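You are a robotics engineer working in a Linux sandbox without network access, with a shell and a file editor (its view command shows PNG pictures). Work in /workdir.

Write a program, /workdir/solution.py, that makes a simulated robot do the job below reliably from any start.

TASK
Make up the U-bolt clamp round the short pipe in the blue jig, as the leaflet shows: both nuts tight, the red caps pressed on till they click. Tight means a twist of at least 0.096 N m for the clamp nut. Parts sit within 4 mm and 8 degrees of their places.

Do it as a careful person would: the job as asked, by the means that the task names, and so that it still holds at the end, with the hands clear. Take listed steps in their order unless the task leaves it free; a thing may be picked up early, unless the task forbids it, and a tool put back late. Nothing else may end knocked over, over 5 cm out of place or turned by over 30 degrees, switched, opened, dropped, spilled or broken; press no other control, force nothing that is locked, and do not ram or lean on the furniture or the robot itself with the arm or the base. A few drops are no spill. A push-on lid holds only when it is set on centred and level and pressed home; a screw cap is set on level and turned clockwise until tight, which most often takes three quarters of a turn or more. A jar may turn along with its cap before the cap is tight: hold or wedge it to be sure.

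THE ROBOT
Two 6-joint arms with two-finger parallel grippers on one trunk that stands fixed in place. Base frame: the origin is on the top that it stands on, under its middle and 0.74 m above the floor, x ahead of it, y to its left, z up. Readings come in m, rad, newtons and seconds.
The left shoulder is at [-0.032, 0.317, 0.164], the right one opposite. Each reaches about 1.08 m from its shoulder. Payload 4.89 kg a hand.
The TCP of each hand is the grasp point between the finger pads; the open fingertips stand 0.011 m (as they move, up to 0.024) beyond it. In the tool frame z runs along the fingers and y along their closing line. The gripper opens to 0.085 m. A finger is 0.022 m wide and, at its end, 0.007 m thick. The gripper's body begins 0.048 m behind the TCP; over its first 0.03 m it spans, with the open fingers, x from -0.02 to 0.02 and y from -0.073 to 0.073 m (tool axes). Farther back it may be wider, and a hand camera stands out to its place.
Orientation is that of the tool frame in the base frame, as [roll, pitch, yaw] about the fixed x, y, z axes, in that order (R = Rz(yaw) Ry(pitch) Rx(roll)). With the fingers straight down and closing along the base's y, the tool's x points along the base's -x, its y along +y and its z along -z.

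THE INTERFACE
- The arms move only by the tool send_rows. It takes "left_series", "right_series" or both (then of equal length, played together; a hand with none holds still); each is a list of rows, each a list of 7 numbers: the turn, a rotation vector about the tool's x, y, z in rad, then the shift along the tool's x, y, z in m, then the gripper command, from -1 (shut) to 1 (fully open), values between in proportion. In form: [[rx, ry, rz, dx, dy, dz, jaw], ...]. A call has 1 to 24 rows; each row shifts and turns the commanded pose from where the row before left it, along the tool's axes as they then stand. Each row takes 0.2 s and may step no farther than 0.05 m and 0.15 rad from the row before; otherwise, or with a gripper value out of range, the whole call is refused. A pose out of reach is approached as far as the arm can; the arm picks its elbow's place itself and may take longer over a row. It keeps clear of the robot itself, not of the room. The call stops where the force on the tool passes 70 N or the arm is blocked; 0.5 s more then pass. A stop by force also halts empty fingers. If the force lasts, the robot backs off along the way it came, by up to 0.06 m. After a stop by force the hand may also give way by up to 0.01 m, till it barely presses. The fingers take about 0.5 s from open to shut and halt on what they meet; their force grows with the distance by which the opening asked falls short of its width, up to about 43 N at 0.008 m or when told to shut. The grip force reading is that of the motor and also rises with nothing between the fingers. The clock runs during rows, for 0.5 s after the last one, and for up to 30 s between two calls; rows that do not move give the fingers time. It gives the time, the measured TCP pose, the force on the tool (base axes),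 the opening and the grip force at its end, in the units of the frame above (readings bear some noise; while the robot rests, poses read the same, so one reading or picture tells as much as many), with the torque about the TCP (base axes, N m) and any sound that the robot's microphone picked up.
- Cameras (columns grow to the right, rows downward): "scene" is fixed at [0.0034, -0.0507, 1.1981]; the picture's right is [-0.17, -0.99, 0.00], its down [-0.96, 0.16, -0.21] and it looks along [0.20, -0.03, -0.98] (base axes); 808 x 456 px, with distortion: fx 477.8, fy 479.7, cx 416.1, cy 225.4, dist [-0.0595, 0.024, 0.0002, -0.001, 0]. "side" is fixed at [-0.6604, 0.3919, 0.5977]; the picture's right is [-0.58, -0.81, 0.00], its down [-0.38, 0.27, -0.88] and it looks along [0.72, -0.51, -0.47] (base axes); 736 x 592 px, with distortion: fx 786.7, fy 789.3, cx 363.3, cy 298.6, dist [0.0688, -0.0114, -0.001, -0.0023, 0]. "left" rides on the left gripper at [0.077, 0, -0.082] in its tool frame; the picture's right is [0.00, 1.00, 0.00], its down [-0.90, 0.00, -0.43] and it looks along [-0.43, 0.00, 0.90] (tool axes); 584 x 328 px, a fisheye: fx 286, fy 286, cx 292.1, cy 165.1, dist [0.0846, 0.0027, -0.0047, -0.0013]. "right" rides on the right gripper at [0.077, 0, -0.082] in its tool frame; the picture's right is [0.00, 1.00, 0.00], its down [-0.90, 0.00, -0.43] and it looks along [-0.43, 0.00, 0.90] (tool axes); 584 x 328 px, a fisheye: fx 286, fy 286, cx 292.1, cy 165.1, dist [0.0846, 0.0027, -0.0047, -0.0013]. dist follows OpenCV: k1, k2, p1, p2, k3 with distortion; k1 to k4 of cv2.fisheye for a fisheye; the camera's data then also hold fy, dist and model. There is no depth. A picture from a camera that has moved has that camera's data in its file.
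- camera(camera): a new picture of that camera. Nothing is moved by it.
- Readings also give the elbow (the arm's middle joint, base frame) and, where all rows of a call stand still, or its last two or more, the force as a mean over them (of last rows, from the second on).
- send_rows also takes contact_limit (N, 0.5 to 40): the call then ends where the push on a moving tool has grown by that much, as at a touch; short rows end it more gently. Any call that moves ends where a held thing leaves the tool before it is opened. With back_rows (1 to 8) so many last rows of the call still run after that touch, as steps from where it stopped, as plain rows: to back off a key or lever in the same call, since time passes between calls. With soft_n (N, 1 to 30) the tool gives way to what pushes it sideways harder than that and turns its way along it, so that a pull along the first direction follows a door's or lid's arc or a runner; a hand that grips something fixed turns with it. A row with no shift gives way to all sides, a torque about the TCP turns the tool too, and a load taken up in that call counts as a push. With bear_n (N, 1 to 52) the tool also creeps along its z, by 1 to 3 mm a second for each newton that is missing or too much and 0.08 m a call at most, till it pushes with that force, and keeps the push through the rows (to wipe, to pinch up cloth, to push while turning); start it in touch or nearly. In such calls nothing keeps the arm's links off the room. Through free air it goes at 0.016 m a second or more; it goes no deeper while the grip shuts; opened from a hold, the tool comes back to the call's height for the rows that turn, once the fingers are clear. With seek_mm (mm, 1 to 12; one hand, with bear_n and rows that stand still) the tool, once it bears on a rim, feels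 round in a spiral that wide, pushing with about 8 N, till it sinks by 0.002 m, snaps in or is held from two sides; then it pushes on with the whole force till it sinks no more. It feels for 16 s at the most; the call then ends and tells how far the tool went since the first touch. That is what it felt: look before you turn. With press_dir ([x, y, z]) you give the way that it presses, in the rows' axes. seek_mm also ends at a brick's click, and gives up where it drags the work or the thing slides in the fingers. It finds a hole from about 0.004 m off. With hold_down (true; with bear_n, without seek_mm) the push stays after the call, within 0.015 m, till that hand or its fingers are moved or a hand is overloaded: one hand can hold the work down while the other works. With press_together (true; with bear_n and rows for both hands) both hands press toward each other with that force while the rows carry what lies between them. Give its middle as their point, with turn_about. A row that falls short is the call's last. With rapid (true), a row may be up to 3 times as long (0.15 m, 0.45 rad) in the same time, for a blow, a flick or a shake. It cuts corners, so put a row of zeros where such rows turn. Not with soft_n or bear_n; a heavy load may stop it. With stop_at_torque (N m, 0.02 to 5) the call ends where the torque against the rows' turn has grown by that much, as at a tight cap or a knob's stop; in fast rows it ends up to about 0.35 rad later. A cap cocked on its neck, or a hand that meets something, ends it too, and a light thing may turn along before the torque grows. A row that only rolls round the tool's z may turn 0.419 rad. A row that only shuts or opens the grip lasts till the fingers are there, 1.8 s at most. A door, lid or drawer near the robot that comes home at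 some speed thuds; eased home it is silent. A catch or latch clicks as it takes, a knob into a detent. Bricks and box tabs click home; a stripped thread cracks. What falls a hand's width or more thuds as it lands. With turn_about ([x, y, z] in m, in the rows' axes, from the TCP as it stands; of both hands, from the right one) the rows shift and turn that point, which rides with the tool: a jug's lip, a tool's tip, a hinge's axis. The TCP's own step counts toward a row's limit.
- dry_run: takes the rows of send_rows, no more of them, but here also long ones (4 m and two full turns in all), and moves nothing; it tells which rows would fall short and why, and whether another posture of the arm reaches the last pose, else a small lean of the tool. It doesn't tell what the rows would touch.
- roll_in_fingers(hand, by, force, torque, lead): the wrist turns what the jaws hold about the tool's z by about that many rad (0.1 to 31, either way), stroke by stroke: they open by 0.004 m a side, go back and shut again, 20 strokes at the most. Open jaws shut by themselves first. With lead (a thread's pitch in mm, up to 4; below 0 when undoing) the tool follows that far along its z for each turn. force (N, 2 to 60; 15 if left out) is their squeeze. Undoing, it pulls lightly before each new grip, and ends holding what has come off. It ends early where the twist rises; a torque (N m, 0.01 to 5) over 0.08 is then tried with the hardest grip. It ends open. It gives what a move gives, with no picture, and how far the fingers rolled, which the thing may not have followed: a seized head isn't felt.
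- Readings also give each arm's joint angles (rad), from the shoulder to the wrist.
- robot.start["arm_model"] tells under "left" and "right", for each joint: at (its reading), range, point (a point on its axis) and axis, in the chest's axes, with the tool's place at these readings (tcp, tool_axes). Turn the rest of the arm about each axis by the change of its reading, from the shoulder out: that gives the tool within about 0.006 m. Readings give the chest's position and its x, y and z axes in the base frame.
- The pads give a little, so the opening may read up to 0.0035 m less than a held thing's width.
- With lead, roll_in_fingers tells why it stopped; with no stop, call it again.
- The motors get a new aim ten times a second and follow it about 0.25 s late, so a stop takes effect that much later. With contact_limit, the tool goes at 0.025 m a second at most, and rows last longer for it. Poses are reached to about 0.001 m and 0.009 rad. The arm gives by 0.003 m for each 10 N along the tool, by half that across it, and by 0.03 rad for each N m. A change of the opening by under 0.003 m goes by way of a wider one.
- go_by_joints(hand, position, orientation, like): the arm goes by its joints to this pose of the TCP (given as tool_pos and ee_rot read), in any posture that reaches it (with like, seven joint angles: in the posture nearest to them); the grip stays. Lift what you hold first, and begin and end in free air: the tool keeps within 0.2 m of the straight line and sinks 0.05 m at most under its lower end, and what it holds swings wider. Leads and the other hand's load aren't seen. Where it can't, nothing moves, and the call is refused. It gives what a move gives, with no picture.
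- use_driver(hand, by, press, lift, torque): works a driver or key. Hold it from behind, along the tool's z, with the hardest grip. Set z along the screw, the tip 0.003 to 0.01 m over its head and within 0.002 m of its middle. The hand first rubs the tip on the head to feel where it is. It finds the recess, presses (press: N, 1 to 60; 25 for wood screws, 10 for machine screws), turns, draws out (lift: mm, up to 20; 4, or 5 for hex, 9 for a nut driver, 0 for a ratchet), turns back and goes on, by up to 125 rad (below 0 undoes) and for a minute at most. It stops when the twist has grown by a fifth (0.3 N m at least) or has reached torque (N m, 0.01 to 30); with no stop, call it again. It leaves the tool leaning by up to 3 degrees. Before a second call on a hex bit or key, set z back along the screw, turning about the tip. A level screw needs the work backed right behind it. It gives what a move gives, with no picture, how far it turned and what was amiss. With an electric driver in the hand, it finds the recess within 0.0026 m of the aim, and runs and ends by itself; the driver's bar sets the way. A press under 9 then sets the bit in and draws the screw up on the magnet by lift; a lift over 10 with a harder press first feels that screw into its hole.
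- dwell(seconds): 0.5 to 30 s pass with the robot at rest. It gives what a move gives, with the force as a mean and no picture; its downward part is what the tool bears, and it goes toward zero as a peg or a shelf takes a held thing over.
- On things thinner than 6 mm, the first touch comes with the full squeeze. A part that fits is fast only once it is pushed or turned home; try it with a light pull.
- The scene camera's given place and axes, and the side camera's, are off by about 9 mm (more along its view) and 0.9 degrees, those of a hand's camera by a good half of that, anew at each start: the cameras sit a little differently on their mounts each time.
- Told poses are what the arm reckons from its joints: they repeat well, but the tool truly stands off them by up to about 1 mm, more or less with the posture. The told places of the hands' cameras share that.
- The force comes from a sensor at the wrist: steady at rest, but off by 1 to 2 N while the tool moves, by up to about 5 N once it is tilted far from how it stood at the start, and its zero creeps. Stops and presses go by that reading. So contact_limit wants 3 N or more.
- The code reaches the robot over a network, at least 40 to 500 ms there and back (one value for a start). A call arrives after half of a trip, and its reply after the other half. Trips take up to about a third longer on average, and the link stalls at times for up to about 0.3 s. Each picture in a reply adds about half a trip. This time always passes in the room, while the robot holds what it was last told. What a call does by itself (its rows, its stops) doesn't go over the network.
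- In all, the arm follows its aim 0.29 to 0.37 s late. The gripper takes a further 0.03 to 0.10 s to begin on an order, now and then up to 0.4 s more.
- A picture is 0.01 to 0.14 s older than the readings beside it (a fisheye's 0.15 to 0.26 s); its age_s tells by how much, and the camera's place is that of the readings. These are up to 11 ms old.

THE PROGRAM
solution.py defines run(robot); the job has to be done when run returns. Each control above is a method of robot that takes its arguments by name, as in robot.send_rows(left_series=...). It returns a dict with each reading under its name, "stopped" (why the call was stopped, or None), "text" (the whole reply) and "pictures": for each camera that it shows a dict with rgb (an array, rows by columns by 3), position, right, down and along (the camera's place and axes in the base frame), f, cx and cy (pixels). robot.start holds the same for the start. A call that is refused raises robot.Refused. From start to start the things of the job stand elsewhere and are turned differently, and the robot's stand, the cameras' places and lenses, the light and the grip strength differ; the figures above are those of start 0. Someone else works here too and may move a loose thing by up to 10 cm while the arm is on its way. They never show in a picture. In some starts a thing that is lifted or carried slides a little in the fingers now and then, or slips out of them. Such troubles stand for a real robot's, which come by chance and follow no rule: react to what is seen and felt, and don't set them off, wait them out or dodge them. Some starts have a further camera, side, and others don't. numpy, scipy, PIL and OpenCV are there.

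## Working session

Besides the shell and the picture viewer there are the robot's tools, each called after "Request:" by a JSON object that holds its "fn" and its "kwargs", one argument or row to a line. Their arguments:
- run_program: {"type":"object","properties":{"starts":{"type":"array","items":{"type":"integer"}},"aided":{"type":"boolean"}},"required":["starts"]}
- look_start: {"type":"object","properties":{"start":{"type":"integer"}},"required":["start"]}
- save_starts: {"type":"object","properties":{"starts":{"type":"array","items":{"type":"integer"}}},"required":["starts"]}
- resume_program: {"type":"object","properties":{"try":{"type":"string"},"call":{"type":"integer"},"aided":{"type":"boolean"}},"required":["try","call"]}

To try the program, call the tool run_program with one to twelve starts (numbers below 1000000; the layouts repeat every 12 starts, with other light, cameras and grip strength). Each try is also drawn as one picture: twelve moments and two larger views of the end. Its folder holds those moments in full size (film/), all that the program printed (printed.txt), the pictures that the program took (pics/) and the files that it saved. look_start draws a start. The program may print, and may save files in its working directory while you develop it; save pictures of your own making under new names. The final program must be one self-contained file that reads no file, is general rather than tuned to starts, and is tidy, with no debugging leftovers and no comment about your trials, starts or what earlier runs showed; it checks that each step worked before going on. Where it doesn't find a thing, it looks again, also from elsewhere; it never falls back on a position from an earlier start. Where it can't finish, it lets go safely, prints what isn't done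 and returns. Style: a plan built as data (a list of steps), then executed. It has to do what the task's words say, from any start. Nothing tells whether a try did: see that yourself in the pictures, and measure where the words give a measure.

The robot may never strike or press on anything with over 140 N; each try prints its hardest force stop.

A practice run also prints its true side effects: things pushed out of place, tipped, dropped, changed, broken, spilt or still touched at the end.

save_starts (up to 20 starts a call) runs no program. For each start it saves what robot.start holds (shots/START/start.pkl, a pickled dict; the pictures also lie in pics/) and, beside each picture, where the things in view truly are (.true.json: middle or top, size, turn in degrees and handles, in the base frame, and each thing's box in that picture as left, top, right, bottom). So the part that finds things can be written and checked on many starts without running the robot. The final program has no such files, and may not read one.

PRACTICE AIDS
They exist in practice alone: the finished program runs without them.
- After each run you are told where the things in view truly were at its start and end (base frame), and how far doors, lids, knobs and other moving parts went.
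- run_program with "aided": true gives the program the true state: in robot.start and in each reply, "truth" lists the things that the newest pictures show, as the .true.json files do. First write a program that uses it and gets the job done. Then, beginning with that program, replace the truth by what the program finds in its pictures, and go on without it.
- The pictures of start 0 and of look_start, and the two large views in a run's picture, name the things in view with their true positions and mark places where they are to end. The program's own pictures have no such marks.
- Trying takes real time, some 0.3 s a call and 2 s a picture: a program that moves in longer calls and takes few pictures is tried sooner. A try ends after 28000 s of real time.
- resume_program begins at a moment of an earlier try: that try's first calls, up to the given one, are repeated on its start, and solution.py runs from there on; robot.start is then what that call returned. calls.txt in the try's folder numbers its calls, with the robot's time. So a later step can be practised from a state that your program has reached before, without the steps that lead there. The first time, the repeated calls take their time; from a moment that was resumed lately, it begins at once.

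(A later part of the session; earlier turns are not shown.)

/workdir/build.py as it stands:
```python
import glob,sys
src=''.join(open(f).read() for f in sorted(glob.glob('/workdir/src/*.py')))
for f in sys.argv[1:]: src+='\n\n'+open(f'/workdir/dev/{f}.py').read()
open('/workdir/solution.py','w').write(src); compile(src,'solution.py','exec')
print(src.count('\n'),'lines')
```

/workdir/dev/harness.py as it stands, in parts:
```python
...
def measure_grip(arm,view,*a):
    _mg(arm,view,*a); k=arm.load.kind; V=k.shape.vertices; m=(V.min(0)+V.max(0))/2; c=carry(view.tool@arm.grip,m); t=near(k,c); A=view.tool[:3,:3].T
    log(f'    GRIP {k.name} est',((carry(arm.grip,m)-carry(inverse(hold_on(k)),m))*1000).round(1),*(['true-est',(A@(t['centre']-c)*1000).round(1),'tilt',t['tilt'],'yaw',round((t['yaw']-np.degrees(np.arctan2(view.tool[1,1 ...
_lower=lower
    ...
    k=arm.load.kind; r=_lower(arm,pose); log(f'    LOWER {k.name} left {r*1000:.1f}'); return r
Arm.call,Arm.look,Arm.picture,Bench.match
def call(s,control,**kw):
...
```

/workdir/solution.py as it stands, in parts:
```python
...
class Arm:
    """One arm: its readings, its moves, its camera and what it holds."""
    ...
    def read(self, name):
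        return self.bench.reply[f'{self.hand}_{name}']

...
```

Request:
{"fn": "run_program", "kwargs": {
  "starts": [20,21,22,23,24,25,26,27,28,29,30,31],
  "aided": true
}}

```text
start 20: the program crashed; ended at 0 s after 0 calls; force stops 0; side effects: none; picture: runs/016_start20/film.png
truly, at the start (base frame, m): u-bolt middle [0.157, 0.113, 0.051], turned -63.0 degrees; short pipe middle [0.245, 0.042, 0.021], turned -111.0 degrees; saddle middle [0.06, 0.255, 0.008], turned 143.0 degrees; clamp washer middle [0.25, -0.281, 0.027], turned -76.0 degrees; clamp washer middle [0.264, -0.336, 0.027], turned -76.0 degrees; clamp nut middle [0.088, -0.069, 0.005], turned -13.0 degrees; red thread cap middle [0.154, -0.219, 0.008], turned 162.0 degrees; clamp nut middle [0.052, -0.273, 0.005], turned 147.0 degrees; red thread cap middle [0.282, -0.094, 0.008], turned 164.0 degrees; leaflet middle [0.446, -0.094, 0.133], turned -81.0 degrees; rack post middle [0.261, -0.664, 0.128], turned -90.0 degrees; washer board middle [0.257, -0.309, 0.015], turned -76.0 degrees
truly, at the end (base frame, m): u-bolt middle [0.157, 0.113, 0.051], turned -63.0 degrees; short pipe middle [0.245, 0.042, 0.021], turned -111.0 degrees; saddle middle [0.06, 0.255, 0.008], turned 143.0 degrees; clamp washer middle [0.25, -0.281, 0.027], turned -76.0 degrees; clamp washer middle [0.264, -0.336, 0.027], turned -76.0 degrees; clamp nut middle [0.088, -0.069, 0.005], turned -13.0 degrees; red thread cap middle [0.154, -0.219, 0.008], turned 162.0 degrees; clamp nut middle [0.052, -0.273, 0.005], turned 147.0 degrees; red thread cap middle [0.282, -0.094, 0.008], turned 164.0 degrees; leaflet middle [0.446, -0.094, 0.133], turned -81.0 degrees; rack post middle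 [0.261, -0.664, 0.128], turned -90.0 degrees; washer board middle [0.257, -0.309, 0.015], turned -76.0 degrees
Traceback (most recent call last):
  File "solution.py", line 1638, in <module>
    _call,_look,_pic,_match=_settle=Arm.settle
    ^^^^^^^^^^^^^^^^^^^^^^^
TypeError: cannot unpack non-iterable function object

start 21: the program crashed; ended at 0 s after 0 calls; force stops 0; side effects: none; picture: runs/016_start21/film.png
truly, at the start (base frame, m): u-bolt middle [0.201, 0.088, 0.051], turned -61.0 degrees; short pipe middle [0.316, 0.292, 0.021], turned 110.0 degrees; saddle middle [0.319, 0.187, 0.008], turned 80.0 degrees; clamp washer middle [0.216, -0.274, 0.027], turned -90.0 degrees; clamp washer middle [0.216, -0.33, 0.027], turned -90.0 degrees; clamp nut middle [0.004, -0.281, 0.005], turned -58.0 degrees; red thread cap middle [0.234, -0.211, 0.008], turned 43.0 degrees; clamp nut middle [0.129, -0.259, 0.005], turned 89.0 degrees; red thread cap middle [0.241, -0.176, 0.008], turned 2.0 degrees; leaflet middle [0.472, -0.113, 0.133], turned -89.0 degrees; black holder middle [0.201, 0.088, 0.026], turned -61.0 degrees; rack post middle [0.261, -0.664, 0.128], turned -90.0 degrees; rack post middle [0.261, -0.736, 0.128], turned -90.0 degrees
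truly, at the end (base frame, m): u-bolt middle [0.201, 0.088, 0.051], turned -61.0 degrees; short pipe middle [0.316, 0.292, 0.021], turned 110.0 degrees; saddle middle [0.319, 0.187, 0.008], turned 80.0 degrees; clamp washer middle [0.216, -0.274, 0.027], turned -90.0 degrees; clamp washer middle [0.216, -0.33, 0.027], turned -90.0 degrees; clamp nut middle [0.004, -0.281, 0.005], turned -58.0 degrees; red thread cap middle [0.234, -0.211, 0.008], turned 43.0 degrees; clamp nut middle [0.129, -0.259, 0.005], turned 89.0 degrees; red thread cap middle [0.241, -0.176, 0.008], turned 2.0 degrees; leaflet middle [0.472, -0.113, 0.133], turned -89.0 degrees; black holder middle [0.201, 0.088, 0.026], turned -61.0 degrees; rack post middle [0.261, -0.664, 0.128], turned -90.0 degrees; rack post middle [0.261, -0.736, 0.128], turned -90.0 degrees
Traceback (most recent call last):
  File "solution.py", line 1638, in <module>
    _call,_look,_pic,_match=_settle=Arm.settle
    ^^^^^^^^^^^^^^^^^^^^^^^
TypeError: cannot unpack non-iterable function object

start 22: the program crashed; ended at 0 s after 0 calls; force stops 0; side effects: none; picture: runs/016_start22/film.png
truly, at the start (base frame, m): u-bolt middle [0.26, 0.15, 0.051], turned -72.0 degrees; short pipe middle [0.371, 0.317, 0.021], turned -90.0 degrees; saddle middle [0.054, 0.109, 0.008], turned 76.0 degrees; clamp washer middle [0.231, -0.222, 0.027], turned -114.0 degrees; clamp washer middle [0.209, -0.274, 0.027], turned -114.0 degrees; clamp nut middle [0.259, -0.117, 0.005], turned -169.0 degrees; red thread cap middle [0.023, -0.109, 0.008], turned -51.0 degrees; clamp nut middle [0.1, -0.11, 0.005], turned -72.0 degrees; red thread cap middle [0.11, -0.026, 0.008], turned 109.0 degrees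; leaflet middle [0.458, -0.069, 0.133], turned -87.0 degrees; black holder middle [0.26, 0.151, 0.026], turned -72.0 degrees; rack post middle [0.261, -0.614, 0.128], turned -90.0 degrees
truly, at the end (base frame, m): u-bolt middle [0.26, 0.15, 0.051], turned -72.0 degrees; short pipe middle [0.371, 0.317, 0.021], turned -90.0 degrees; saddle middle [0.054, 0.109, 0.008], turned 76.0 degrees; clamp washer middle [0.231, -0.222, 0.027], turned -114.0 degrees; clamp washer middle [0.209, -0.274, 0.027], turned -114.0 degrees; clamp nut middle [0.259, -0.117, 0.005], turned -169.0 degrees; red thread cap middle [0.023, -0.109, 0.008], turned -51.0 degrees; clamp nut middle [0.1, -0.11, 0.005], turned -72.0 degrees; red thread cap middle [0.11, -0.026, 0.008], turned 109.0 degrees; leaflet middle [0.458, -0.069, 0.133], turned -87.0 degrees; black holder middle [0.26, 0.151, 0.026], turned -72.0 degrees; rack post middle [0.261, -0.614, 0.128], turned -90.0 degrees
Traceback (most recent call last):
  File "solution.py", line 1638, in <module>
    _call,_look,_pic,_match=_settle=Arm.settle
    ^^^^^^^^^^^^^^^^^^^^^^^
TypeError: cannot unpack non-iterable function object

start 23: the program crashed; ended at 0 s after 0 calls; force stops 0; side effects: none; picture: runs/016_start23/film.png
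truly, at the start (base frame, m): u-bolt middle [0.171, 0.108, 0.051], turned -120.0 degrees; short pipe middle [0.04, 0.274, 0.021], turned -8.0 degrees; saddle middle [0.329, 0.287, 0.008], turned 5.0 degrees; clamp washer middle [0.087, -0.245, 0.027], turned -51.0 degrees; clamp washer middle [0.122, -0.288, 0.027], turned -51.0 degrees; clamp nut middle [0.078, -0.129, 0.005], turned 16.0 degrees; red thread cap middle [0.082, -0.089, 0.008], turned -25.0 degrees; clamp nut middle [0.277, -0.163, 0.005], turned -121.0 degrees; red thread cap middle [0.235, -0.405, 0.008], turned 140.0 degrees; leaflet middle [0.428, -0.063, 0.133], turned -95.0 degrees; black holder middle [0.171, 0.107, 0.026], turned -120.0 degrees
truly, at the end (base frame, m): u-bolt middle [0.171, 0.108, 0.051], turned -120.0 degrees; short pipe middle [0.04, 0.274, 0.021], turned -8.0 degrees; saddle middle [0.329, 0.287, 0.008], turned 5.0 degrees; clamp washer middle [0.087, -0.245, 0.027], turned -51.0 degrees; clamp washer middle [0.122, -0.288, 0.027], turned -51.0 degrees; clamp nut middle [0.078, -0.129, 0.005], turned 16.0 degrees; red thread cap middle [0.082, -0.089, 0.008], turned -25.0 degrees; clamp nut middle [0.277, -0.163, 0.005], turned -121.0 degrees; red thread cap middle [0.235, -0.405, 0.008], turned 140.0 degrees; leaflet middle [0.428, -0.063, 0.133], turned -95.0 degrees; black holder middle [0.171, 0.107, 0.026], turned -120.0 degrees
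Traceback (most recent call last):
  File "solution.py", line 1638, in <module>
    _call,_look,_pic,_match=_settle=Arm.settle
    ^^^^^^^^^^^^^^^^^^^^^^^
TypeError: cannot unpack non-iterable function object

start 24: the program crashed; ended at 0 s after 0 calls; force stops 0; side effects: none; picture: runs/016_start24/film.png
truly, at the start (base frame, m): u-bolt middle [0.207, 0.146, 0.051], turned -82.0 degrees; short pipe middle [0.296, 0.295, 0.021], turned 52.0 degrees; saddle middle [0.001, 0.165, 0.008], turned 68.0 degrees; clamp washer middle [0.164, -0.155, 0.027], turned -75.0 degrees; clamp washer middle [0.178, -0.209, 0.027], turned -75.0 degrees; clamp nut middle [0.131, -0.323, 0.005], turned 49.0 degrees; red thread cap middle [0.065, -0.266, 0.008], turned 102.0 degrees; clamp nut middle [0.238, 0.049, 0.005], turned -153.0 degrees; red thread cap middle [-0.004, -0.282, 0.008], turned 28.0 degrees; leaflet middle [0.413, -0.057, 0.133], turned -76.0 degrees; rack post middle [0.211, -0.614, 0.128], turned -90.0 degrees; rack post middle [0.211, -0.686, 0.128], turned -90.0 degrees; post holder middle [0.215, -0.65, 0.015], turned -90.0 degrees; washer board middle [0.171, -0.182, 0.015], turned -75.0 degrees
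truly, at the end (base frame, m): u-bolt middle [0.207, 0.146, 0.051], turned -82.0 degrees; short pipe middle [0.296, 0.295, 0.021], turned 52.0 degrees; saddle middle [0.001, 0.165, 0.008], turned 68.0 degrees; clamp washer middle [0.164, -0.155, 0.027], turned -75.0 degrees; clamp washer middle [0.178, -0.209, 0.027], turned -75.0 degrees; clamp nut middle [0.131, -0.323, 0.005], turned 49.0 degrees; red thread cap middle [0.065, -0.266, 0.008], turned 102.0 degrees; clamp nut middle [0.238, 0.049, 0.005], turned -153.0 degrees; red thread cap middle [-0.004, -0.282, 0.008], turned 28.0 degrees; leaflet middle [0.413, -0.057, 0.133], turned -76.0 degrees; rack post middle [0.211, -0.614, 0.128], turned -90.0 degrees; rack post middle [0.211, -0.686, 0.128], turned -90.0 degrees; post holder middle [0.215, -0.65, 0.015], turned -90.0 degrees; washer board middle [0.171, -0.182, 0.015], turned -75.0 degrees
Traceback (most recent call last):
  File "solution.py", line 1638, in <module>
    _call,_look,_pic,_match=_settle=Arm.settle
    ^^^^^^^^^^^^^^^^^^^^^^^
TypeError: cannot unpack non-iterable function object

start 25: the program crashed; ended at 0 s after 0 calls; force stops 0; side effects: none; picture: runs/016_start25/film.png
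truly, at the start (base frame, m): u-bolt middle [0.136, 0.124, 0.051], turned -59.0 degrees; short pipe middle [0.292, 0.063, 0.021], turned 50.0 degrees; saddle middle [0.283, 0.229, 0.008], turned 131.0 degrees; clamp washer middle [0.246, -0.287, 0.027], turned -99.0 degrees; clamp washer middle [0.237, -0.342, 0.027], turned -99.0 degrees; clamp nut middle [0.261, -0.067, 0.005], turned 19.0 degrees; red thread cap middle [0.107, -0.029, 0.008], turned -89.0 degrees; clamp nut middle [0.046, -0.244, 0.005], turned 156.0 degrees; red thread cap middle [0.148, -0.006, 0.008], turned -65.0 degrees; leaflet middle [0.463, -0.014, 0.133], turned -87.0 degrees; washer board middle [0.241, -0.314, 0.015], turned -99.0 degrees
truly, at the end (base frame, m): u-bolt middle [0.136, 0.124, 0.051], turned -59.0 degrees; short pipe middle [0.292, 0.063, 0.021], turned 50.0 degrees; saddle middle [0.283, 0.229, 0.008], turned 131.0 degrees; clamp washer middle [0.246, -0.287, 0.027], turned -99.0 degrees; clamp washer middle [0.237, -0.342, 0.027], turned -99.0 degrees; clamp nut middle [0.261, -0.067, 0.005], turned 19.0 degrees; red thread cap middle [0.107, -0.029, 0.008], turned -89.0 degrees; clamp nut middle [0.046, -0.244, 0.005], turned 156.0 degrees; red thread cap middle [0.148, -0.006, 0.008], turned -65.0 degrees; leaflet middle [0.463, -0.014, 0.133], turned -87.0 degrees; washer board middle [0.241, -0.314, 0.015], turned -99.0 degrees
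Traceback (most recent call last):
  File "solution.py", line 1638, in <module>
    _call,_look,_pic,_match=_settle=Arm.settle
    ^^^^^^^^^^^^^^^^^^^^^^^
TypeError: cannot unpack non-iterable function object

start 26: the program crashed; ended at 0 s after 0 calls; force stops 0; side effects: none; picture: runs/016_start26/film.png
truly, at the start (base frame, m): u-bolt middle [0.166, 0.09, 0.051], turned -87.0 degrees; short pipe middle [0.084, 0.049, 0.021], turned 2.0 degrees; saddle middle [0.305, 0.145, 0.008], turned -149.0 degrees; clamp washer middle [0.233, -0.263, 0.027], turned -99.0 degrees; clamp washer middle [0.224, -0.319, 0.027], turned -99.0 degrees; clamp nut middle [0.341, -0.142, 0.005], turned -163.0 degrees; red thread cap middle [0.307, -0.322, 0.008], turned -111.0 degrees; clamp nut middle [0.082, -0.113, 0.005], turned 88.0 degrees; red thread cap middle [0.32, -0.387, 0.008], turned 7.0 degrees; rack post middle [0.261, -0.664, 0.128], turned -90.0 degrees; leaflet middle [0.484, -0.165, 0.133], turned -94.0 degrees; rack post middle [0.261, -0.736, 0.128], turned -90.0 degrees; washer board middle [0.229, -0.291, 0.015], turned -99.0 degrees; post holder middle [0.265, -0.7, 0.015], turned -90.0 degrees; black holder middle [0.167, 0.09, 0.026], turned -87.0 degrees; yellow sign middle [0.151, -0.74, 0.03], turned -90.0 degrees
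truly, at the end (base frame, m): u-bolt middle [0.166, 0.09, 0.051], turned -87.0 degrees; short pipe middle [0.084, 0.049, 0.021], turned 2.0 degrees; saddle middle [0.305, 0.145, 0.008], turned -149.0 degrees; clamp washer middle [0.233, -0.263, 0.027], turned -99.0 degrees; clamp washer middle [0.224, -0.319, 0.027], turned -99.0 degrees; clamp nut middle [0.341, -0.142, 0.005], turned -163.0 degrees; red thread cap middle [0.307, -0.322, 0.008], turned -111.0 degrees; clamp nut middle [0.082, -0.113, 0.005], turned 88.0 degrees; red thread cap middle [0.32, -0.387, 0.008], turned 7.0 degrees; rack post middle [0.261, -0.664, 0.128], turned -90.0 degrees; leaflet middle [0.484, -0.165, 0.133], turned -94.0 degrees; rack post middle [0.261, -0.736, 0.128], turned -90.0 degrees; washer board middle [0.229, -0.291, 0.015], turned -99.0 degrees; post holder middle [0.265, -0.7, 0.015], turned -90.0 degrees; black holder middle [0.167, 0.09, 0.026], turned -87.0 degrees; yellow sign middle [0.151, -0.74, 0.03], turned -90.0 degrees
Traceback (most recent call last):
  File "solution.py", line 1638, in <module>
    _call,_look,_pic,_match=_settle=Arm.settle
    ^^^^^^^^^^^^^^^^^^^^^^^
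TypeError: cannot unpack non-iterable function object

start 27: the program crashed; ended at 0 s after 0 calls; force stops 0; side effects: none; picture: runs/016_start27/film.png
truly, at the start (base frame, m): u-bolt middle [0.229, 0.18, 0.051], turned -90.0 degrees; short pipe middle [0.054, 0.249, 0.021], turned -18.0 degrees; saddle middle [0.31, 0.031, 0.008], turned 48.0 degrees; clamp washer middle [0.168, -0.142, 0.027], turned -97.0 degrees; clamp washer middle [0.161, -0.197, 0.027], turned -97.0 degrees; clamp nut middle [0.178, -0.309, 0.005], turned 119.0 degrees; red thread cap middle [0.167, 0.123, 0.008], turned -132.0 degrees; clamp nut middle [-0.023, -0.097, 0.005], turned 99.0 degrees; red thread cap middle [0.322, -0.164, 0.008], turned 36.0 degrees; leaflet middle [0.471, 0.028, 0.133], turned -87.0 degrees; black holder middle [0.23, 0.18, 0.026], turned -90.0 degrees; washer board middle [0.164, -0.17, 0.015], turned -97.0 degrees
truly, at the end (base frame, m): u-bolt middle [0.229, 0.18, 0.051], turned -90.0 degrees; short pipe middle [0.054, 0.249, 0.021], turned -18.0 degrees; saddle middle [0.31, 0.031, 0.008], turned 48.0 degrees; clamp washer middle [0.168, -0.142, 0.027], turned -97.0 degrees; clamp washer middle [0.161, -0.197, 0.027], turned -97.0 degrees; clamp nut middle [0.178, -0.309, 0.005], turned 119.0 degrees; red thread cap middle [0.167, 0.123, 0.008], turned -132.0 degrees; clamp nut middle [-0.023, -0.097, 0.005], turned 99.0 degrees; red thread cap middle [0.322, -0.164, 0.008], turned 36.0 degrees; leaflet middle [0.471, 0.028, 0.133], turned -87.0 degrees; black holder middle [0.23, 0.18, 0.026], turned -90.0 degrees; washer board middle [0.164, -0.17, 0.015], turned -97.0 degrees
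Traceback (most recent call last):
  File "solution.py", line 1638, in <module>
    _call,_look,_pic,_match=_settle=Arm.settle
    ^^^^^^^^^^^^^^^^^^^^^^^
TypeError: cannot unpack non-iterable function object

start 28: the program crashed; ended at 0 s after 0 calls; force stops 0; side effects: none; picture: runs/016_start28/film.png
truly, at the start (base frame, m): u-bolt middle [0.224, 0.102, 0.051], turned -96.0 degrees; short pipe middle [0.108, 0.107, 0.021], turned 120.0 degrees; saddle middle [0.045, -0.103, 0.008], turned 112.0 degrees; clamp washer middle [0.235, -0.328, 0.027], turned -104.0 degrees; clamp washer middle [0.222, -0.382, 0.027], turned -104.0 degrees; clamp nut middle [0.081, -0.189, 0.005], turned -43.0 degrees; red thread cap middle [0.252, -0.178, 0.008], turned 34.0 degrees; clamp nut middle [0.259, 0.009, 0.005], turned -135.0 degrees; red thread cap middle [0.166, -0.217, 0.008], turned 160.0 degrees; leaflet middle [0.438, 0.011, 0.133], turned -98.0 degrees; rack post middle [0.261, -0.664, 0.128], turned -90.0 degrees; rack post middle [0.261, -0.736, 0.128], turned -90.0 degrees; black holder middle [0.225, 0.102, 0.026], turned -96.0 degrees; washer board middle [0.228, -0.355, 0.015], turned -104.0 degrees; post holder middle [0.265, -0.7, 0.015], turned -90.0 degrees
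truly, at the end (base frame, m): u-bolt middle [0.224, 0.102, 0.051], turned -96.0 degrees; short pipe middle [0.108, 0.107, 0.021], turned 120.0 degrees; saddle middle [0.045, -0.103, 0.008], turned 112.0 degrees; clamp washer middle [0.235, -0.328, 0.027], turned -104.0 degrees; clamp washer middle [0.222, -0.382, 0.027], turned -104.0 degrees; clamp nut middle [0.081, -0.189, 0.005], turned -43.0 degrees; red thread cap middle [0.252, -0.178, 0.008], turned 34.0 degrees; clamp nut middle [0.259, 0.009, 0.005], turned -135.0 degrees; red thread cap middle [0.166, -0.217, 0.008], turned 160.0 degrees; leaflet middle [0.438, 0.011, 0.133], turned -98.0 degrees; rack post middle [0.261, -0.664, 0.128], turned -90.0 degrees; rack post middle [0.261, -0.736, 0.128], turned -90.0 degrees; black holder middle [0.225, 0.102, 0.026], turned -96.0 degrees; washer board middle [0.228, -0.355, 0.015], turned -104.0 degrees; post holder middle [0.265, -0.7, 0.015], turned -90.0 degrees
Traceback (most recent call last):
  File "solution.py", line 1638, in <module>
    _call,_look,_pic,_match=_settle=Arm.settle
    ^^^^^^^^^^^^^^^^^^^^^^^
TypeError: cannot unpack non-iterable function object

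start 29: the program crashed; ended at 0 s after 0 calls; force stops 0; side effects: none; picture: runs/016_start29/film.png
truly, at the start (base frame, m): u-bolt middle [0.25, 0.151, 0.051], turned -76.0 degrees; short pipe middle [0.027, 0.094, 0.021], turned 95.0 degrees; saddle middle [0.375, 0.29, 0.008], turned 120.0 degrees; clamp washer middle [0.233, -0.261, 0.027], turned -93.0 degrees; clamp washer middle [0.23, -0.317, 0.027], turned -93.0 degrees; clamp nut middle [0.4, -0.342, 0.005], turned -5.0 degrees; red thread cap middle [0.194, -0.17, 0.008], turned -46.0 degrees; clamp nut middle [0.067, -0.058, 0.005], turned 100.0 degrees; red thread cap middle [0.041, -0.264, 0.008], turned 8.0 degrees; leaflet middle [0.457, -0.03, 0.133], turned -93.0 degrees; rack post middle [0.261, -0.614, 0.128], turned -90.0 degrees; rack post middle [0.261, -0.686, 0.128], turned -90.0 degrees
truly, at the end (base frame, m): u-bolt middle [0.25, 0.151, 0.051], turned -76.0 degrees; short pipe middle [0.027, 0.094, 0.021], turned 95.0 degrees; saddle middle [0.375, 0.29, 0.008], turned 120.0 degrees; clamp washer middle [0.233, -0.261, 0.027], turned -93.0 degrees; clamp washer middle [0.23, -0.317, 0.027], turned -93.0 degrees; clamp nut middle [0.4, -0.342, 0.005], turned -5.0 degrees; red thread cap middle [0.194, -0.17, 0.008], turned -46.0 degrees; clamp nut middle [0.067, -0.058, 0.005], turned 100.0 degrees; red thread cap middle [0.041, -0.264, 0.008], turned 8.0 degrees; leaflet middle [0.457, -0.03, 0.133], turned -93.0 degrees; rack post middle [0.261, -0.614, 0.128], turned -90.0 degrees; rack post middle [0.261, -0.686, 0.128], turned -90.0 degrees
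Traceback (most recent call last):
  File "solution.py", line 1638, in <module>
    _call,_look,_pic,_match=_settle=Arm.settle
    ^^^^^^^^^^^^^^^^^^^^^^^
TypeError: cannot unpack non-iterable function object

start 30: the program crashed; ended at 0 s after 0 calls; force stops 0; side effects: none; picture: runs/016_start30/film.png
truly, at the start (base frame, m): u-bolt middle [0.285, 0.073, 0.051], turned -91.0 degrees; short pipe middle [0.097, 0.16, 0.021], turned -114.0 degrees; saddle middle [0.303, -0.123, 0.008], turned -147.0 degrees; clamp washer middle [0.272, -0.242, 0.027], turned -71.0 degrees; clamp washer middle [0.289, -0.295, 0.027], turned -71.0 degrees; clamp nut middle [0.101, -0.229, 0.005], turned -173.0 degrees; red thread cap middle [0.138, -0.32, 0.008], turned -48.0 degrees; clamp nut middle [-0.019, -0.347, 0.005], turned 139.0 degrees; red thread cap middle [0.087, -0.16, 0.008], turned 76.0 degrees; leaflet middle [0.483, -0.113, 0.133], turned -97.0 degrees; rack post middle [0.261, -0.664, 0.128], turned -90.0 degrees; rack post middle [0.261, -0.736, 0.128], turned -90.0 degrees; black holder middle [0.286, 0.073, 0.026], turned -91.0 degrees; post holder middle [0.265, -0.7, 0.015], turned -90.0 degrees; washer board middle [0.28, -0.268, 0.015], turned -71.0 degrees; yellow sign middle [0.151, -0.74, 0.03], turned -90.0 degrees
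truly, at the end (base frame, m): u-bolt middle [0.285, 0.073, 0.051], turned -91.0 degrees; short pipe middle [0.097, 0.16, 0.021], turned -114.0 degrees; saddle middle [0.303, -0.123, 0.008], turned -147.0 degrees; clamp washer middle [0.272, -0.242, 0.027], turned -71.0 degrees; clamp washer middle [0.289, -0.295, 0.027], turned -71.0 degrees; clamp nut middle [0.101, -0.229, 0.005], turned -173.0 degrees; red thread cap middle [0.138, -0.32, 0.008], turned -48.0 degrees; clamp nut middle [-0.019, -0.347, 0.005], turned 139.0 degrees; red thread cap middle [0.087, -0.16, 0.008], turned 76.0 degrees; leaflet middle [0.483, -0.113, 0.133], turned -97.0 degrees; rack post middle [0.261, -0.664, 0.128], turned -90.0 degrees; rack post middle [0.261, -0.736, 0.128], turned -90.0 degrees; black holder middle [0.286, 0.073, 0.026], turned -91.0 degrees; post holder middle [0.265, -0.7, 0.015], turned -90.0 degrees; washer board middle [0.28, -0.268, 0.015], turned -71.0 degrees; yellow sign middle [0.151, -0.74, 0.03], turned -90.0 degrees
Traceback (most recent call last):
  File "solution.py", line 1638, in <module>
    _call,_look,_pic,_match=_settle=Arm.settle
    ^^^^^^^^^^^^^^^^^^^^^^^
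TypeError: cannot unpack non-iterable function object

start 31: the program crashed; ended at 0 s after 0 calls; force stops 0; side effects: none; picture: runs/016_start31/film.png
truly, at the start (base frame, m): u-bolt middle [0.287, 0.115, 0.051], turned -88.0 degrees; short pipe middle [0.278, -0.01, 0.021], turned -1.0 degrees; saddle middle [0.063, -0.096, 0.008], turned -45.0 degrees; clamp washer middle [0.302, -0.264, 0.027], turned -74.0 degrees; clamp washer middle [0.318, -0.318, 0.027], turned -74.0 degrees; clamp nut middle [-0.018, -0.178, 0.005], turned -38.0 degrees; red thread cap middle [0.291, -0.123, 0.008], turned 81.0 degrees; clamp nut middle [0.291, -0.166, 0.005], turned 39.0 degrees; red thread cap middle [0.116, -0.304, 0.008], turned -11.0 degrees; rack post middle [0.261, -0.664, 0.128], turned -90.0 degrees; leaflet middle [0.459, 0.036, 0.133], turned -89.0 degrees; rack post middle [0.261, -0.736, 0.128], turned -90.0 degrees; washer board middle [0.31, -0.291, 0.015], turned -74.0 degrees; post holder middle [0.265, -0.7, 0.015], turned -90.0 degrees; yellow sign middle [0.151, -0.74, 0.03], turned -90.0 degrees; bin rail middle [0.115, -0.74, 0.033], turned -90.0 degrees
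truly, at the end (base frame, m): u-bolt middle [0.287, 0.115, 0.051], turned -88.0 degrees; short pipe middle [0.278, -0.01, 0.021], turned -1.0 degrees; saddle middle [0.063, -0.096, 0.008], turned -45.0 degrees; clamp washer middle [0.302, -0.264, 0.027], turned -74.0 degrees; clamp washer middle [0.318, -0.318, 0.027], turned -74.0 degrees; clamp nut middle [-0.018, -0.178, 0.005], turned -38.0 degrees; red thread cap middle [0.291, -0.123, 0.008], turned 81.0 degrees; clamp nut middle [0.291, -0.166, 0.005], turned 39.0 degrees; red thread cap middle [0.116, -0.304, 0.008], turned -11.0 degrees; rack post middle [0.261, -0.664, 0.128], turned -90.0 degrees; leaflet middle [0.459, 0.036, 0.133], turned -89.0 degrees; rack post middle [0.261, -0.736, 0.128], turned -90.0 degrees; washer board middle [0.31, -0.291, 0.015], turned -74.0 degrees; post holder middle [0.265, -0.7, 0.015], turned -90.0 degrees; yellow sign middle [0.151, -0.74, 0.03], turned -90.0 degrees; bin rail middle [0.115, -0.74, 0.033], turned -90.0 degrees
Traceback (most recent call last):
  File "solution.py", line 1638, in <module>
    _call,_look,_pic,_match=_settle=Arm.settle
    ^^^^^^^^^^^^^^^^^^^^^^^
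TypeError: cannot unpack non-iterable function object
```

```bash
cd /workdir && python - <<'EOF'
s=open('dev/harness.py').read()
i=s.index("_settle=Arm.settle"); j=s.index("Arm.call,Arm.look",i)
block=s[i:j]; s=s[:i]+s[j:]+block
open('dev/harness.py','w').write(s)
s=open('build.py').read()
s=s.replace("compile(src,'solution.py','exec')","import runpy; runpy.run_path('/workdir/solution.py')['run']")
open('build.py','w').write(s)
EOF
python build.py harness; python -m pyflakes solution.py 2>&1 | head; rm -rf runs/016_*; tail -12 dev/harness.py | cut -c1-100
```

```text
1688 lines
python3.13: No module named pyflakes
Arm.call,Arm.look,Arm.picture,Bench.match=call,look,picture,match
_settle=Arm.settle
def settle(s,goal):
    log('    AIM',(goal[:3,3]*1000).round(1)); return _settle(s,goal)
Arm.settle=settle
_mg=measure_grip
def measure_grip(arm,view,*a):
    _mg(arm,view,*a); k=arm.load.kind; V=k.shape.vertices; m=(V.min(0)+V.max(0))/2; c=carry(view.too
    log(f'    GRIP {k.name} est',((carry(arm.grip,m)-carry(inverse(hold_on(k)),m))*1000).round(1),*(
_lower=lower
def lower(arm,pose):
    k=arm.load.kind; r=_lower(arm,pose); log(f'    LOWER {k.name} left {r*1000:.1f}'); return r
```

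Request:
{"fn": "run_program", "kwargs": {
  "starts": [20,21,28,23],
  "aided": true
}}

```text
start 20: the program ran to its end; ended at 1106 s after 401 calls; force stops 0; side effects: none; picture: runs/017_start20/film.png
truly, at the start (base frame, m): u-bolt middle [0.157, 0.113, 0.051], turned -63.0 degrees; short pipe middle [0.245, 0.042, 0.021], turned -111.0 degrees; saddle middle [0.06, 0.255, 0.008], turned 143.0 degrees; clamp washer middle [0.25, -0.281, 0.027], turned -76.0 degrees; clamp washer middle [0.264, -0.336, 0.027], turned -76.0 degrees; clamp nut middle [0.088, -0.069, 0.005], turned -13.0 degrees; red thread cap middle [0.154, -0.219, 0.008], turned 162.0 degrees; clamp nut middle [0.052, -0.273, 0.005], turned 147.0 degrees; red thread cap middle [0.282, -0.094, 0.008], turned 164.0 degrees; leaflet middle [0.446, -0.094, 0.133], turned -81.0 degrees; rack post middle [0.261, -0.664, 0.128], turned -90.0 degrees; washer board middle [0.257, -0.309, 0.015], turned -76.0 degrees
truly, at the end (base frame, m): u-bolt middle [0.19, -0.08, 0.051], turned -90.0 degrees; short pipe middle [0.187, -0.08, 0.042], turned -90.0 degrees; saddle middle [0.19, -0.082, 0.063], turned 90.0 degrees; clamp washer middle [0.191, -0.054, 0.075], turned 55.0 degrees; clamp washer middle [0.19, -0.11, 0.07], turned -42.0 degrees; clamp nut middle [0.191, -0.11, 0.078], turned -91.0 degrees; red thread cap middle [0.191, -0.112, 0.092], turned 177.0 degrees; clamp nut middle [0.191, -0.055, 0.082], turned -149.0 degrees; red thread cap middle [0.191, -0.056, 0.098], turned 119.0 degrees
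run both nuts down: the nut has not gone down
The clamp is made up: both nuts are tight and both caps have clicked.

start 21: the program ran to its end; ended at 1085 s after 445 calls; force stops 0; side effects: none; picture: runs/017_start21/film.png
truly, at the start (base frame, m): u-bolt middle [0.201, 0.088, 0.051], turned -61.0 degrees; short pipe middle [0.316, 0.292, 0.021], turned 110.0 degrees; saddle middle [0.319, 0.187, 0.008], turned 80.0 degrees; clamp washer middle [0.216, -0.274, 0.027], turned -90.0 degrees; clamp washer middle [0.216, -0.33, 0.027], turned -90.0 degrees; clamp nut middle [0.004, -0.281, 0.005], turned -58.0 degrees; red thread cap middle [0.234, -0.211, 0.008], turned 43.0 degrees; clamp nut middle [0.129, -0.259, 0.005], turned 89.0 degrees; red thread cap middle [0.241, -0.176, 0.008], turned 2.0 degrees; leaflet middle [0.472, -0.113, 0.133], turned -89.0 degrees; black holder middle [0.201, 0.088, 0.026], turned -61.0 degrees; rack post middle [0.261, -0.664, 0.128], turned -90.0 degrees; rack post middle [0.261, -0.736, 0.128], turned -90.0 degrees
truly, at the end (base frame, m): u-bolt middle [0.19, -0.08, 0.051], turned -90.0 degrees; short pipe middle [0.189, -0.079, 0.042], turned 89.0 degrees; saddle middle [0.19, -0.082, 0.063], turned 89.0 degrees; clamp washer middle [0.191, -0.054, 0.075], turned -48.0 degrees; clamp washer middle [0.19, -0.11, 0.07], turned -64.0 degrees; clamp nut middle [0.19, -0.111, 0.077], turned -31.0 degrees; red thread cap middle [0.191, -0.056, 0.097], turned 60.0 degrees; clamp nut middle [0.191, -0.055, 0.082], turned 31.0 degrees; red thread cap middle [0.191, -0.112, 0.092], turned 16.0 degrees
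lay the pipe between its legs: the pipe is not where it was seen
put on the left cap: the fingers met something over the cap
The clamp is made up: both nuts are tight and both caps have clicked.

start 28: the program ran to its end; ended at 1057 s after 431 calls; force stops 0; side effects: none; picture: runs/017_start28/film.png
truly, at the start (base frame, m): u-bolt middle [0.224, 0.102, 0.051], turned -96.0 degrees; short pipe middle [0.108, 0.107, 0.021], turned 120.0 degrees; saddle middle [0.045, -0.103, 0.008], turned 112.0 degrees; clamp washer middle [0.235, -0.328, 0.027], turned -104.0 degrees; clamp washer middle [0.222, -0.382, 0.027], turned -104.0 degrees; clamp nut middle [0.081, -0.189, 0.005], turned -43.0 degrees; red thread cap middle [0.252, -0.178, 0.008], turned 34.0 degrees; clamp nut middle [0.259, 0.009, 0.005], turned -135.0 degrees; red thread cap middle [0.166, -0.217, 0.008], turned 160.0 degrees; leaflet middle [0.438, 0.011, 0.133], turned -98.0 degrees; rack post middle [0.261, -0.664, 0.128], turned -90.0 degrees; rack post middle [0.261, -0.736, 0.128], turned -90.0 degrees; black holder middle [0.225, 0.102, 0.026], turned -96.0 degrees; washer board middle [0.228, -0.355, 0.015], turned -104.0 degrees; post holder middle [0.265, -0.7, 0.015], turned -90.0 degrees
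truly, at the end (base frame, m): u-bolt middle [0.19, -0.08, 0.051], turned -90.0 degrees; short pipe middle [0.188, -0.08, 0.042], turned 90.0 degrees; saddle middle [0.189, -0.081, 0.063], turned 90.0 degrees; clamp washer middle [0.19, -0.053, 0.074], turned -44.0 degrees; clamp washer middle [0.19, -0.109, 0.072], turned -88.0 degrees; clamp nut middle [0.189, -0.11, 0.079], turned -30.0 degrees; red thread cap middle [0.189, -0.11, 0.093], turned -12.0 degrees; clamp nut middle [0.189, -0.054, 0.081], turned -90.0 degrees; red thread cap middle [0.189, -0.055, 0.097], turned 145.0 degrees
solution.py:514: RuntimeWarning: Mean of empty slice.
  shift = np.append((cell - TILE / 2) * CELL / stretch.mean(), 0)
  ret = ret.dtype.type(ret / rcount)
put on the left cap: the cap is not where it was seen
The clamp is made up: both nuts are tight and both caps have clicked.

start 23: the program ran to its end; ended at 1165 s after 403 calls; force stops 0; side effects: none; picture: runs/017_start23/film.png
truly, at the start (base frame, m): u-bolt middle [0.171, 0.108, 0.051], turned -120.0 degrees; short pipe middle [0.04, 0.274, 0.021], turned -8.0 degrees; saddle middle [0.329, 0.287, 0.008], turned 5.0 degrees; clamp washer middle [0.087, -0.245, 0.027], turned -51.0 degrees; clamp washer middle [0.122, -0.288, 0.027], turned -51.0 degrees; clamp nut middle [0.078, -0.129, 0.005], turned 16.0 degrees; red thread cap middle [0.082, -0.089, 0.008], turned -25.0 degrees; clamp nut middle [0.277, -0.163, 0.005], turned -121.0 degrees; red thread cap middle [0.235, -0.405, 0.008], turned 140.0 degrees; leaflet middle [0.428, -0.063, 0.133], turned -95.0 degrees; black holder middle [0.171, 0.107, 0.026], turned -120.0 degrees
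truly, at the end (base frame, m): u-bolt middle [0.19, -0.081, 0.051], turned -90.0 degrees; short pipe middle [0.191, -0.08, 0.042], turned -89.0 degrees; saddle middle [0.19, -0.08, 0.063], turned -90.0 degrees; clamp washer middle [0.191, -0.053, 0.073], turned -119.0 degrees; clamp washer middle [0.19, -0.109, 0.073], turned -93.0 degrees; clamp nut middle [0.191, -0.053, 0.081], turned 30.0 degrees; red thread cap middle [0.191, -0.053, 0.095], turned -100.0 degrees; clamp nut middle [0.19, -0.109, 0.08], turned -149.0 degrees; red thread cap middle [0.191, -0.109, 0.094], turned -175.0 degrees
stand the U-bolt in the jig: the U-bolt slipped out of the fingers
run both nuts down: the nut has not gone down
run both nuts down: the nut has not gone down
The clamp is made up: both nuts are tight and both caps have clicked.
```

```bash
cd /workdir; for s in 20 21 28 23; do echo == $s; grep -E "GRIP|LOWER|SETBACK" runs/017_start$s/log.txt | sed -e 's/  */ /g' -e 's/GRIP //; s/true-est/T/; s/toolx.*//; s/yaw/y/' | awk '/LOWER/{print " ->",$NF; next}{printf "%s",$0} /SETBACK/{print ""}'; done
```

```text
== 20
 U-bolt est [-0.6 0.1 1.3] T [ 0.3 -0.5 -0.1] tilt 1 y 0  -> 0.3
 pipe est [-0.6 0.3 0.6] T [ 0.5 -0.1 -0.5] tilt 142 y 0  -> -0.3
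 saddle est [-0.2 -0.1 0.9] T [ 0.2 -0.2 -0.2] tilt 0 y 0  -> 0.3
 washer est [-0.4 0.1 0.2] T [ 0.7 -0.1 -0.8] tilt 0 y -30  -> 1.8
 washer est [-0.4 -0.2 0.2] T [ 0.7 -0.2 -0.7] tilt 1 y -30  -> 2.4
 nut est [-0.9 -0.1 1. ] T [ 0.8 0.5 -0.2] tilt 1 y 31  -> 0.1
 nut est [0.2 0.2 0.4] T [0.1 0.4 0.1] tilt 0 y 1  -> 0.5
SETBACK the nut has not gone down
 cap est [-0.2 0.2 0.1] T [ 0.5 -0.5 -0.5] tilt 0 y 29  -> 0.2
 cap est [-0.2 0.2 -0.1] T [ 1.1 -0.3 -0.1] tilt 0 y -3  -> -0.4
== 21
 U-bolt est [0.3 0.1 1.1] T [-0.3 -0.7 -0.5] tilt 1 y -1  -> 0.1
SETBACK the pipe is not where it was seen
 pipe est [-0.4 0.3 1.2] T [ 1.6 -0. -1.4] tilt 48 y 0  -> -0.1
 saddle est [0.5 0.2 0.7] T [ 0.1 -0.8 -0. ] tilt 1 y 0  -> 0.5
 washer est [-0.9 -0.3 1. ] T [ 2.2 0.4 -1.6] tilt 2 y -41  -> 8.9
 washer est [-1.1 -0.4 1. ] T [ 1.5 0.7 -1.7] tilt 2 y -41  -> 21.8
 washer est [ 1. -0.5 -1.7] T [0.1 1. 0.9] tilt 2 y -41  -> 4.0
 washer est [-0.4 -0.5 0.4] T [ 0.5 0.2 -0.1] tilt 2 y 30  -> 2.5
 nut est [-1.2 -0.1 0.6] T [ 1.7 0.5 -1.1] tilt 0 y 31  -> -1.1
 nut est [-0.4 -0.3 0.6] T [ 0.4 0.6 -0.8] tilt 1 y -31  -> -1.2
SETBACK the fingers met something over the cap
 cap est [0. 0. 0.7] T [ 0.7 0.1 -0.7] tilt 0 y -32  -> 0.6
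 cap est [-0.3 -0. 0.4] T [ 0.4 -0.3 -0.8] tilt 0 y 17  -> -0.4
== 28
 U-bolt est [0. 0. 0.8] T [ 1.8 -0.4 19.6] tilt 1 y 0  -> 20.1
 U-bolt est [0. 0. 0.8] T [ 0.3 0.6 19.1] tilt 1 y 0  -> 19.7
 U-bolt est [0.9 0.5 8.8] T [ 0. -0.6 10.6] tilt 1 y 0  -> 10.6
 U-bolt est [ 0.1 0.5 16.9] T [ 0.3 -0.6 1. ] tilt 1 y -1  -> 1.9
 pipe est [-0.4 0.5 -0.1] T [ 0.9 -0.4 -1. ] tilt 8 y 0  -> -0.4
 saddle est [0.3 0.1 0.5] T [ 0.2 -0.4 -0.7] tilt 0 y 0  -> 0.6
 washer est [0.1 0.5 1.3] T [ 1.3 -0.9 0.1] tilt 0 y 30  -> 0.8
 washer est [-1.9 -0.3 0.5] T [ 2.7 0.3 -1.8] tilt 0 y 17  -> 2.7
 nut est [-0.2 -0.3 0.6] T [ 0.1 0.6 -0.5] tilt 0 y 0  -> 0.0
 nut est [ 0.8 0.1 -0. ] T [ 0.5 0.3 -0.3] tilt 0 y -30  -> 0.6
SETBACK the cap is not where it was seen
 cap est [-0.9 0.1 0.4] T [ 0.5 0.4 -0.3] tilt 0 y -35  -> 0.2
 cap est [-0.3 0.1 -0.1] T [ 0.6 0. -0.5] tilt 0 y -11  -> -0.0
== 23
SETBACK the U-bolt slipped out of the fingers
 U-bolt est [-0.7 -0.3 0.6] T [ 2.1 -0.9 -0.5] tilt 3 y -2  -> 0.1
 pipe est [-4.8 0. -3.6] T [2. 0.3 1.5] tilt 8 y 0  -> 0.3
 pipe est [-0.7 0.4 0.6] T [ 1.5 -1. -0.4] tilt 7 y 0  -> 1.6
 saddle est [-0.2 -0.1 0.6] T [ 0.3 0.3 -0.3] tilt 0 y 0  -> 0.1
 washer est [ 0. -0.2 0.5] T [ 1.2 0. -0.3] tilt 2 y -30  -> 1.9
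 washer est [-0.3 -0.1 0.3] T [ 1.3 0.4 -0.4] tilt 1 y 0  -> 22.1
 washer est [ 1.5 0.2 -2.1] T [-0.3 0.1 2. ] tilt 1 y 0  -> 4.2
 nut est [-0.2 0. 0.2] T [ 0.7 -0.2 0.1] tilt 1 y 29  -> 1.2
 nut est [-0.3 0. 0.3] T [ 0.7 -0.2 -0.2] tilt 1 y 31  -> 8.5
 nut est [ 1.4 0.1 -2.2] T [-0.7 -0.3 2.7] tilt 0 y 31  -> 2.2
SETBACK the nut has not gone down
SETBACK the nut has not gone down
 cap est [-0.3 0.1 -0.2] T [ 0. -0.3 -0.7] tilt 0 y -10  -> 0.2
 cap est [-0.5 0.1 0. ] T [ 0.2 -0.4 0.1] tilt 0 y 5  -> 0.2
```

```bash
cd /workdir && for s in 20 21 28 23; do echo == $s; grep -E "TRUE" runs/017_start$s/log.txt | sed -E 's/.*u-bolt\[[^]]*\](t[0-9]+).*/\1/' | tr '\n' ' '; echo; grep -E "roll<" runs/017_start$s/log.txt | sed -E 's/^#([0-9]+).*cpu[0-9]+/\1/; s/the twist at the wrist rose to the torque asked for/TW/' | cut -c1-150; done
```

```text
== 20
t1 t1 t1 t1 t1 t1 t1 t0 t0 t0 t1 
206 [190.2 -52.2 102.3] F [0.2, -0.5, -0.2] op 0.0292 0.1  {'fingers rolled': 19.373, 'strokes': 7}
215 [ 189.5 -107.6  105.7] F [-0.2, -0.3, -0.7] op 0.0292 0.0  {'fingers rolled': 16.232, 'strokes': 6}
226 [ 189.6 -106.8  103.5] F [-0.1, -0.7, -0.7] op 0.0329 0.1  {'fingers rolled': 16.232, 'strokes': 6}
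235 [190.  -51.8 100.8] F [-0.1, -1.2, -0.8] op 0.0329 0.1  {'fingers rolled': 3.997, 'strokes': 3}
246 [ 189.7 -107.9  101.3] F [0.1, -1.3, -0.8] op 0.0292 0.2  {'fingers rolled': 3.997, 'strokes': 3}
255 [189.9 -51.9 100.8] F [-0.7, -1.2, -0.9] op 0.0324 0.0  {'fingers rolled': 3.997, 'strokes': 3}
263 [ 189.7 -108.3  100.9] F [-0.7, -1.0, -0.4] op 0.0315 0.0 TW {'fingers rolled': 1.414, 'strokes': 3}
271 [190.5 -52.1 100. ] F [-0.4, -0.7, -0.1] op 0.0292 0.0  {'fingers rolled': 3.997, 'strokes': 3}
280 [ 190.  -108.5  101. ] F [-0.4, -1.1, -0.6] op 0.0297 0.2 TW {'fingers rolled': 0.017, 'strokes': 2}
291 [190.4 -52.1 100.2] F [-0.1, -1.5, -0.6] op 0.0313 0.1  {'fingers rolled': 3.997, 'strokes': 3}
302 [ 189.7 -108.   101.4] F [0.2, -1.5, -0.4] op 0.0297 0.0 TW {'fingers rolled': 0.017, 'strokes': 2}
311 [190.3 -51.6 101. ] F [0.1, -1.4, -0.9] op 0.0297 0.1 TW {'fingers rolled': 1.833, 'strokes': 3}
319 [ 189.9 -107.9  101.7] F [-0.3, -1.5, -0.9] op 0.0292 0.1 TW {'fingers rolled': 0.017, 'strokes': 2}
330 [190.1 -51.7 101.6] F [-0.2, -1.2, -0.5] op 0.0297 0.1 TW {'fingers rolled': 0.017, 'strokes': 2}
339 [ 190.2 -108.4  101.8] F [-0.5, -1.1, -1.0] op 0.0297 0.0 TW {'fingers rolled': 0.017, 'strokes': 2}
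== 21
t1 t1 t1 t1 t1 t1 t1 t1 t1 t2 t2 
257 [190.6 -51.6 103.3] F [0.4, 0.0, -0.5] op 0.0293 0.0  {'fingers rolled': 19.373, 'strokes': 7}
265 [ 190.3 -107.2  103.3] F [-0.4, -0.6, -0.1] op 0.0293 0.1  {'fingers rolled': 19.373, 'strokes': 7}
273 [190.2 -50.8 101.7] F [0.2, -0.1, -0.3] op 0.0329 0.0  {'fingers rolled': 3.997, 'strokes': 3}
281 [ 189.6 -107.7  100.7] F [-0.1, 0.3, -0.2] op 0.0325 0.1  {'fingers rolled': 3.997, 'strokes': 3}
292 [190.3 -51.7 100.8] F [0.1, -0.1, -0.4] op 0.0325 0.1  {'fingers rolled': 3.997, 'strokes': 3}
300 [ 190.8 -107.8  100.7] F [-0.2, -0.2, 0.1] op 0.0325 0.1  {'fingers rolled': 3.997, 'strokes': 3}
311 [189.7 -51.7 101. ] F [0.3, -0.3, 0.1] op 0.0293 0.0  {'fingers rolled': 3.997, 'strokes': 3}
322 [ 190.1 -108.1   99.9] F [0.2, -0.5, 0.1] op 0.0293 0.0  {'fingers rolled': 3.997, 'strokes': 3}
331 [190.6 -51.9 100.1] F [0.4, 0.6, 0.0] op 0.0293 0.0  {'fingers rolled': 3.997, 'strokes': 3}
339 [ 190.1 -107.7  100.2] F [0.1, 0.1, -0.5] op 0.0319 0.1  {'fingers rolled': 3.997, 'strokes': 3}
347 [190.7 -51.5 101.6] F [-0.3, 0.0, -0.2] op 0.0312 0.0 TW {'fingers rolled': 1.885, 'strokes': 3}
355 [ 190.5 -109.1  101.3] F [0.2, 0.0, -0.3] op 0.0293 0.0 TW {'fingers rolled': 1.902, 'strokes': 3}
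363 [190.1 -52.  101.6] F [0.0, 0.1, -0.2] op 0.0293 0.1 TW {'fingers rolled': 0.017, 'strokes': 2}
371 [ 189.7 -109.   101.8] F [0.0, -0.3, 0.6] op 0.0293 0.1 TW {'fingers rolled': 0.017, 'strokes': 2}
== 28
t2 t2 t2 t2 t2 t1 t1 t1 t1 t0 t1 
237 [190.3 -52.3 103.7] F [0.6, 0.3, 0.1] op 0.0292 0.1  {'fingers rolled': 19.373, 'strokes': 7}
248 [ 189.6 -108.4  102.4] F [0.5, 0.1, 0.1] op 0.0292 0.1  {'fingers rolled': 19.373, 'strokes': 7}
256 [190.  -52.4  99.8] F [0.6, 0.8, -0.2] op 0.0328 0.1  {'fingers rolled': 3.997, 'strokes': 3}
267 [ 189.9 -108.3  100.4] F [0.1, 0.7, -0.2] op 0.034 0.0  {'fingers rolled': 3.997, 'strokes': 3}
276 [189.9 -51.8 100.6] F [0.6, 0.8, -0.2] op 0.0337 0.0  {'fingers rolled': 3.997, 'strokes': 3}
287 [ 190.2 -107.8  101. ] F [0.4, 0.4, -0.2] op 0.0332 0.1  {'fingers rolled': 3.997, 'strokes': 3}
295 [190.2 -52.2 100.2] F [0.3, 0.7, -0.3] op 0.0292 0.2  {'fingers rolled': 3.997, 'strokes': 3}
306 [ 189.9 -108.3   99.5] F [0.7, 1.2, -0.5] op 0.0292 0.0  {'fingers rolled': 3.997, 'strokes': 3}
314 [189.9 -52.2  99.9] F [0.6, 0.2, -0.7] op 0.0296 0.2  {'fingers rolled': 3.997, 'strokes': 3}
324 [ 189.4 -107.5  101. ] F [0.6, 0.8, -0.7] op 0.0292 0.1  {'fingers rolled': 3.997, 'strokes': 3}
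332 [190.4 -52.3 100.9] F [1.0, 0.9, -0.4] op 0.0299 0.1 TW {'fingers rolled': 1.885, 'strokes': 3}
342 [ 189.5 -107.9  101. ] F [1.1, 0.3, -0.3] op 0.0299 0.1 TW {'fingers rolled': 1.885, 'strokes': 3}
350 [190.3 -52.  101.8] F [1.1, 0.5, 0.2] op 0.0296 0.2 TW {'fingers rolled': 0.017, 'strokes': 2}
359 [ 189.9 -108.1  101.5] F [1.0, 0.7, -0.7] op 0.0296 0.1 TW {'fingers rolled': 0.017, 'strokes': 2}
== 23
t2 t2 t2 t2 t2 t1 t1 t1 t0 
261 [189.7 -51.2 104.2] F [0.2, -0.5, -0.1] op 0.0291 0.1  {'fingers rolled': 16.232, 'strokes': 6}
271 [189.5 -51.6 104.1] F [0.3, -0.3, -0.3] op 0.0326 0.1  {'fingers rolled': 16.232, 'strokes': 6}
282 [ 190.3 -107.6  105.5] F [-0.5, -0.4, -0.4] op 0.0294 0.1  {'fingers rolled': 16.232, 'strokes': 6}
290 [ 190.2 -108.1  103.6] F [-0.1, -0.2, -0.9] op 0.0333 0.1  {'fingers rolled': 16.232, 'strokes': 6}
298 [189.8 -51.6  99.8] F [0.4, -0.5, -0.3] op 0.0291 0.0  {'fingers rolled': 3.997, 'strokes': 3}
306 [ 188.8 -107.   101.3] F [0.3, -1.1, -0.7] op 0.0291 0.1  {'fingers rolled': 3.997, 'strokes': 3}
316 [189.9 -52.  101.2] F [0.5, -0.4, -0.9] op 0.0317 0.1 TW {'fingers rolled': 1.396, 'strokes': 3}
327 [ 189.8 -107.5  101.7] F [0.3, -0.9, -1.0] op 0.032 0.1 TW {'fingers rolled': 0.873, 'strokes': 3}
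335 [189.8 -52.  100.9] F [0.3, -0.6, -1.0] op 0.0294 0.1 TW {'fingers rolled': 0.017, 'strokes': 2}
343 [ 189.7 -107.8  102.2] F [0.3, 0.0, -0.9] op 0.0294 0.0 TW {'fingers rolled': 0.0, 'strokes': 2}
```

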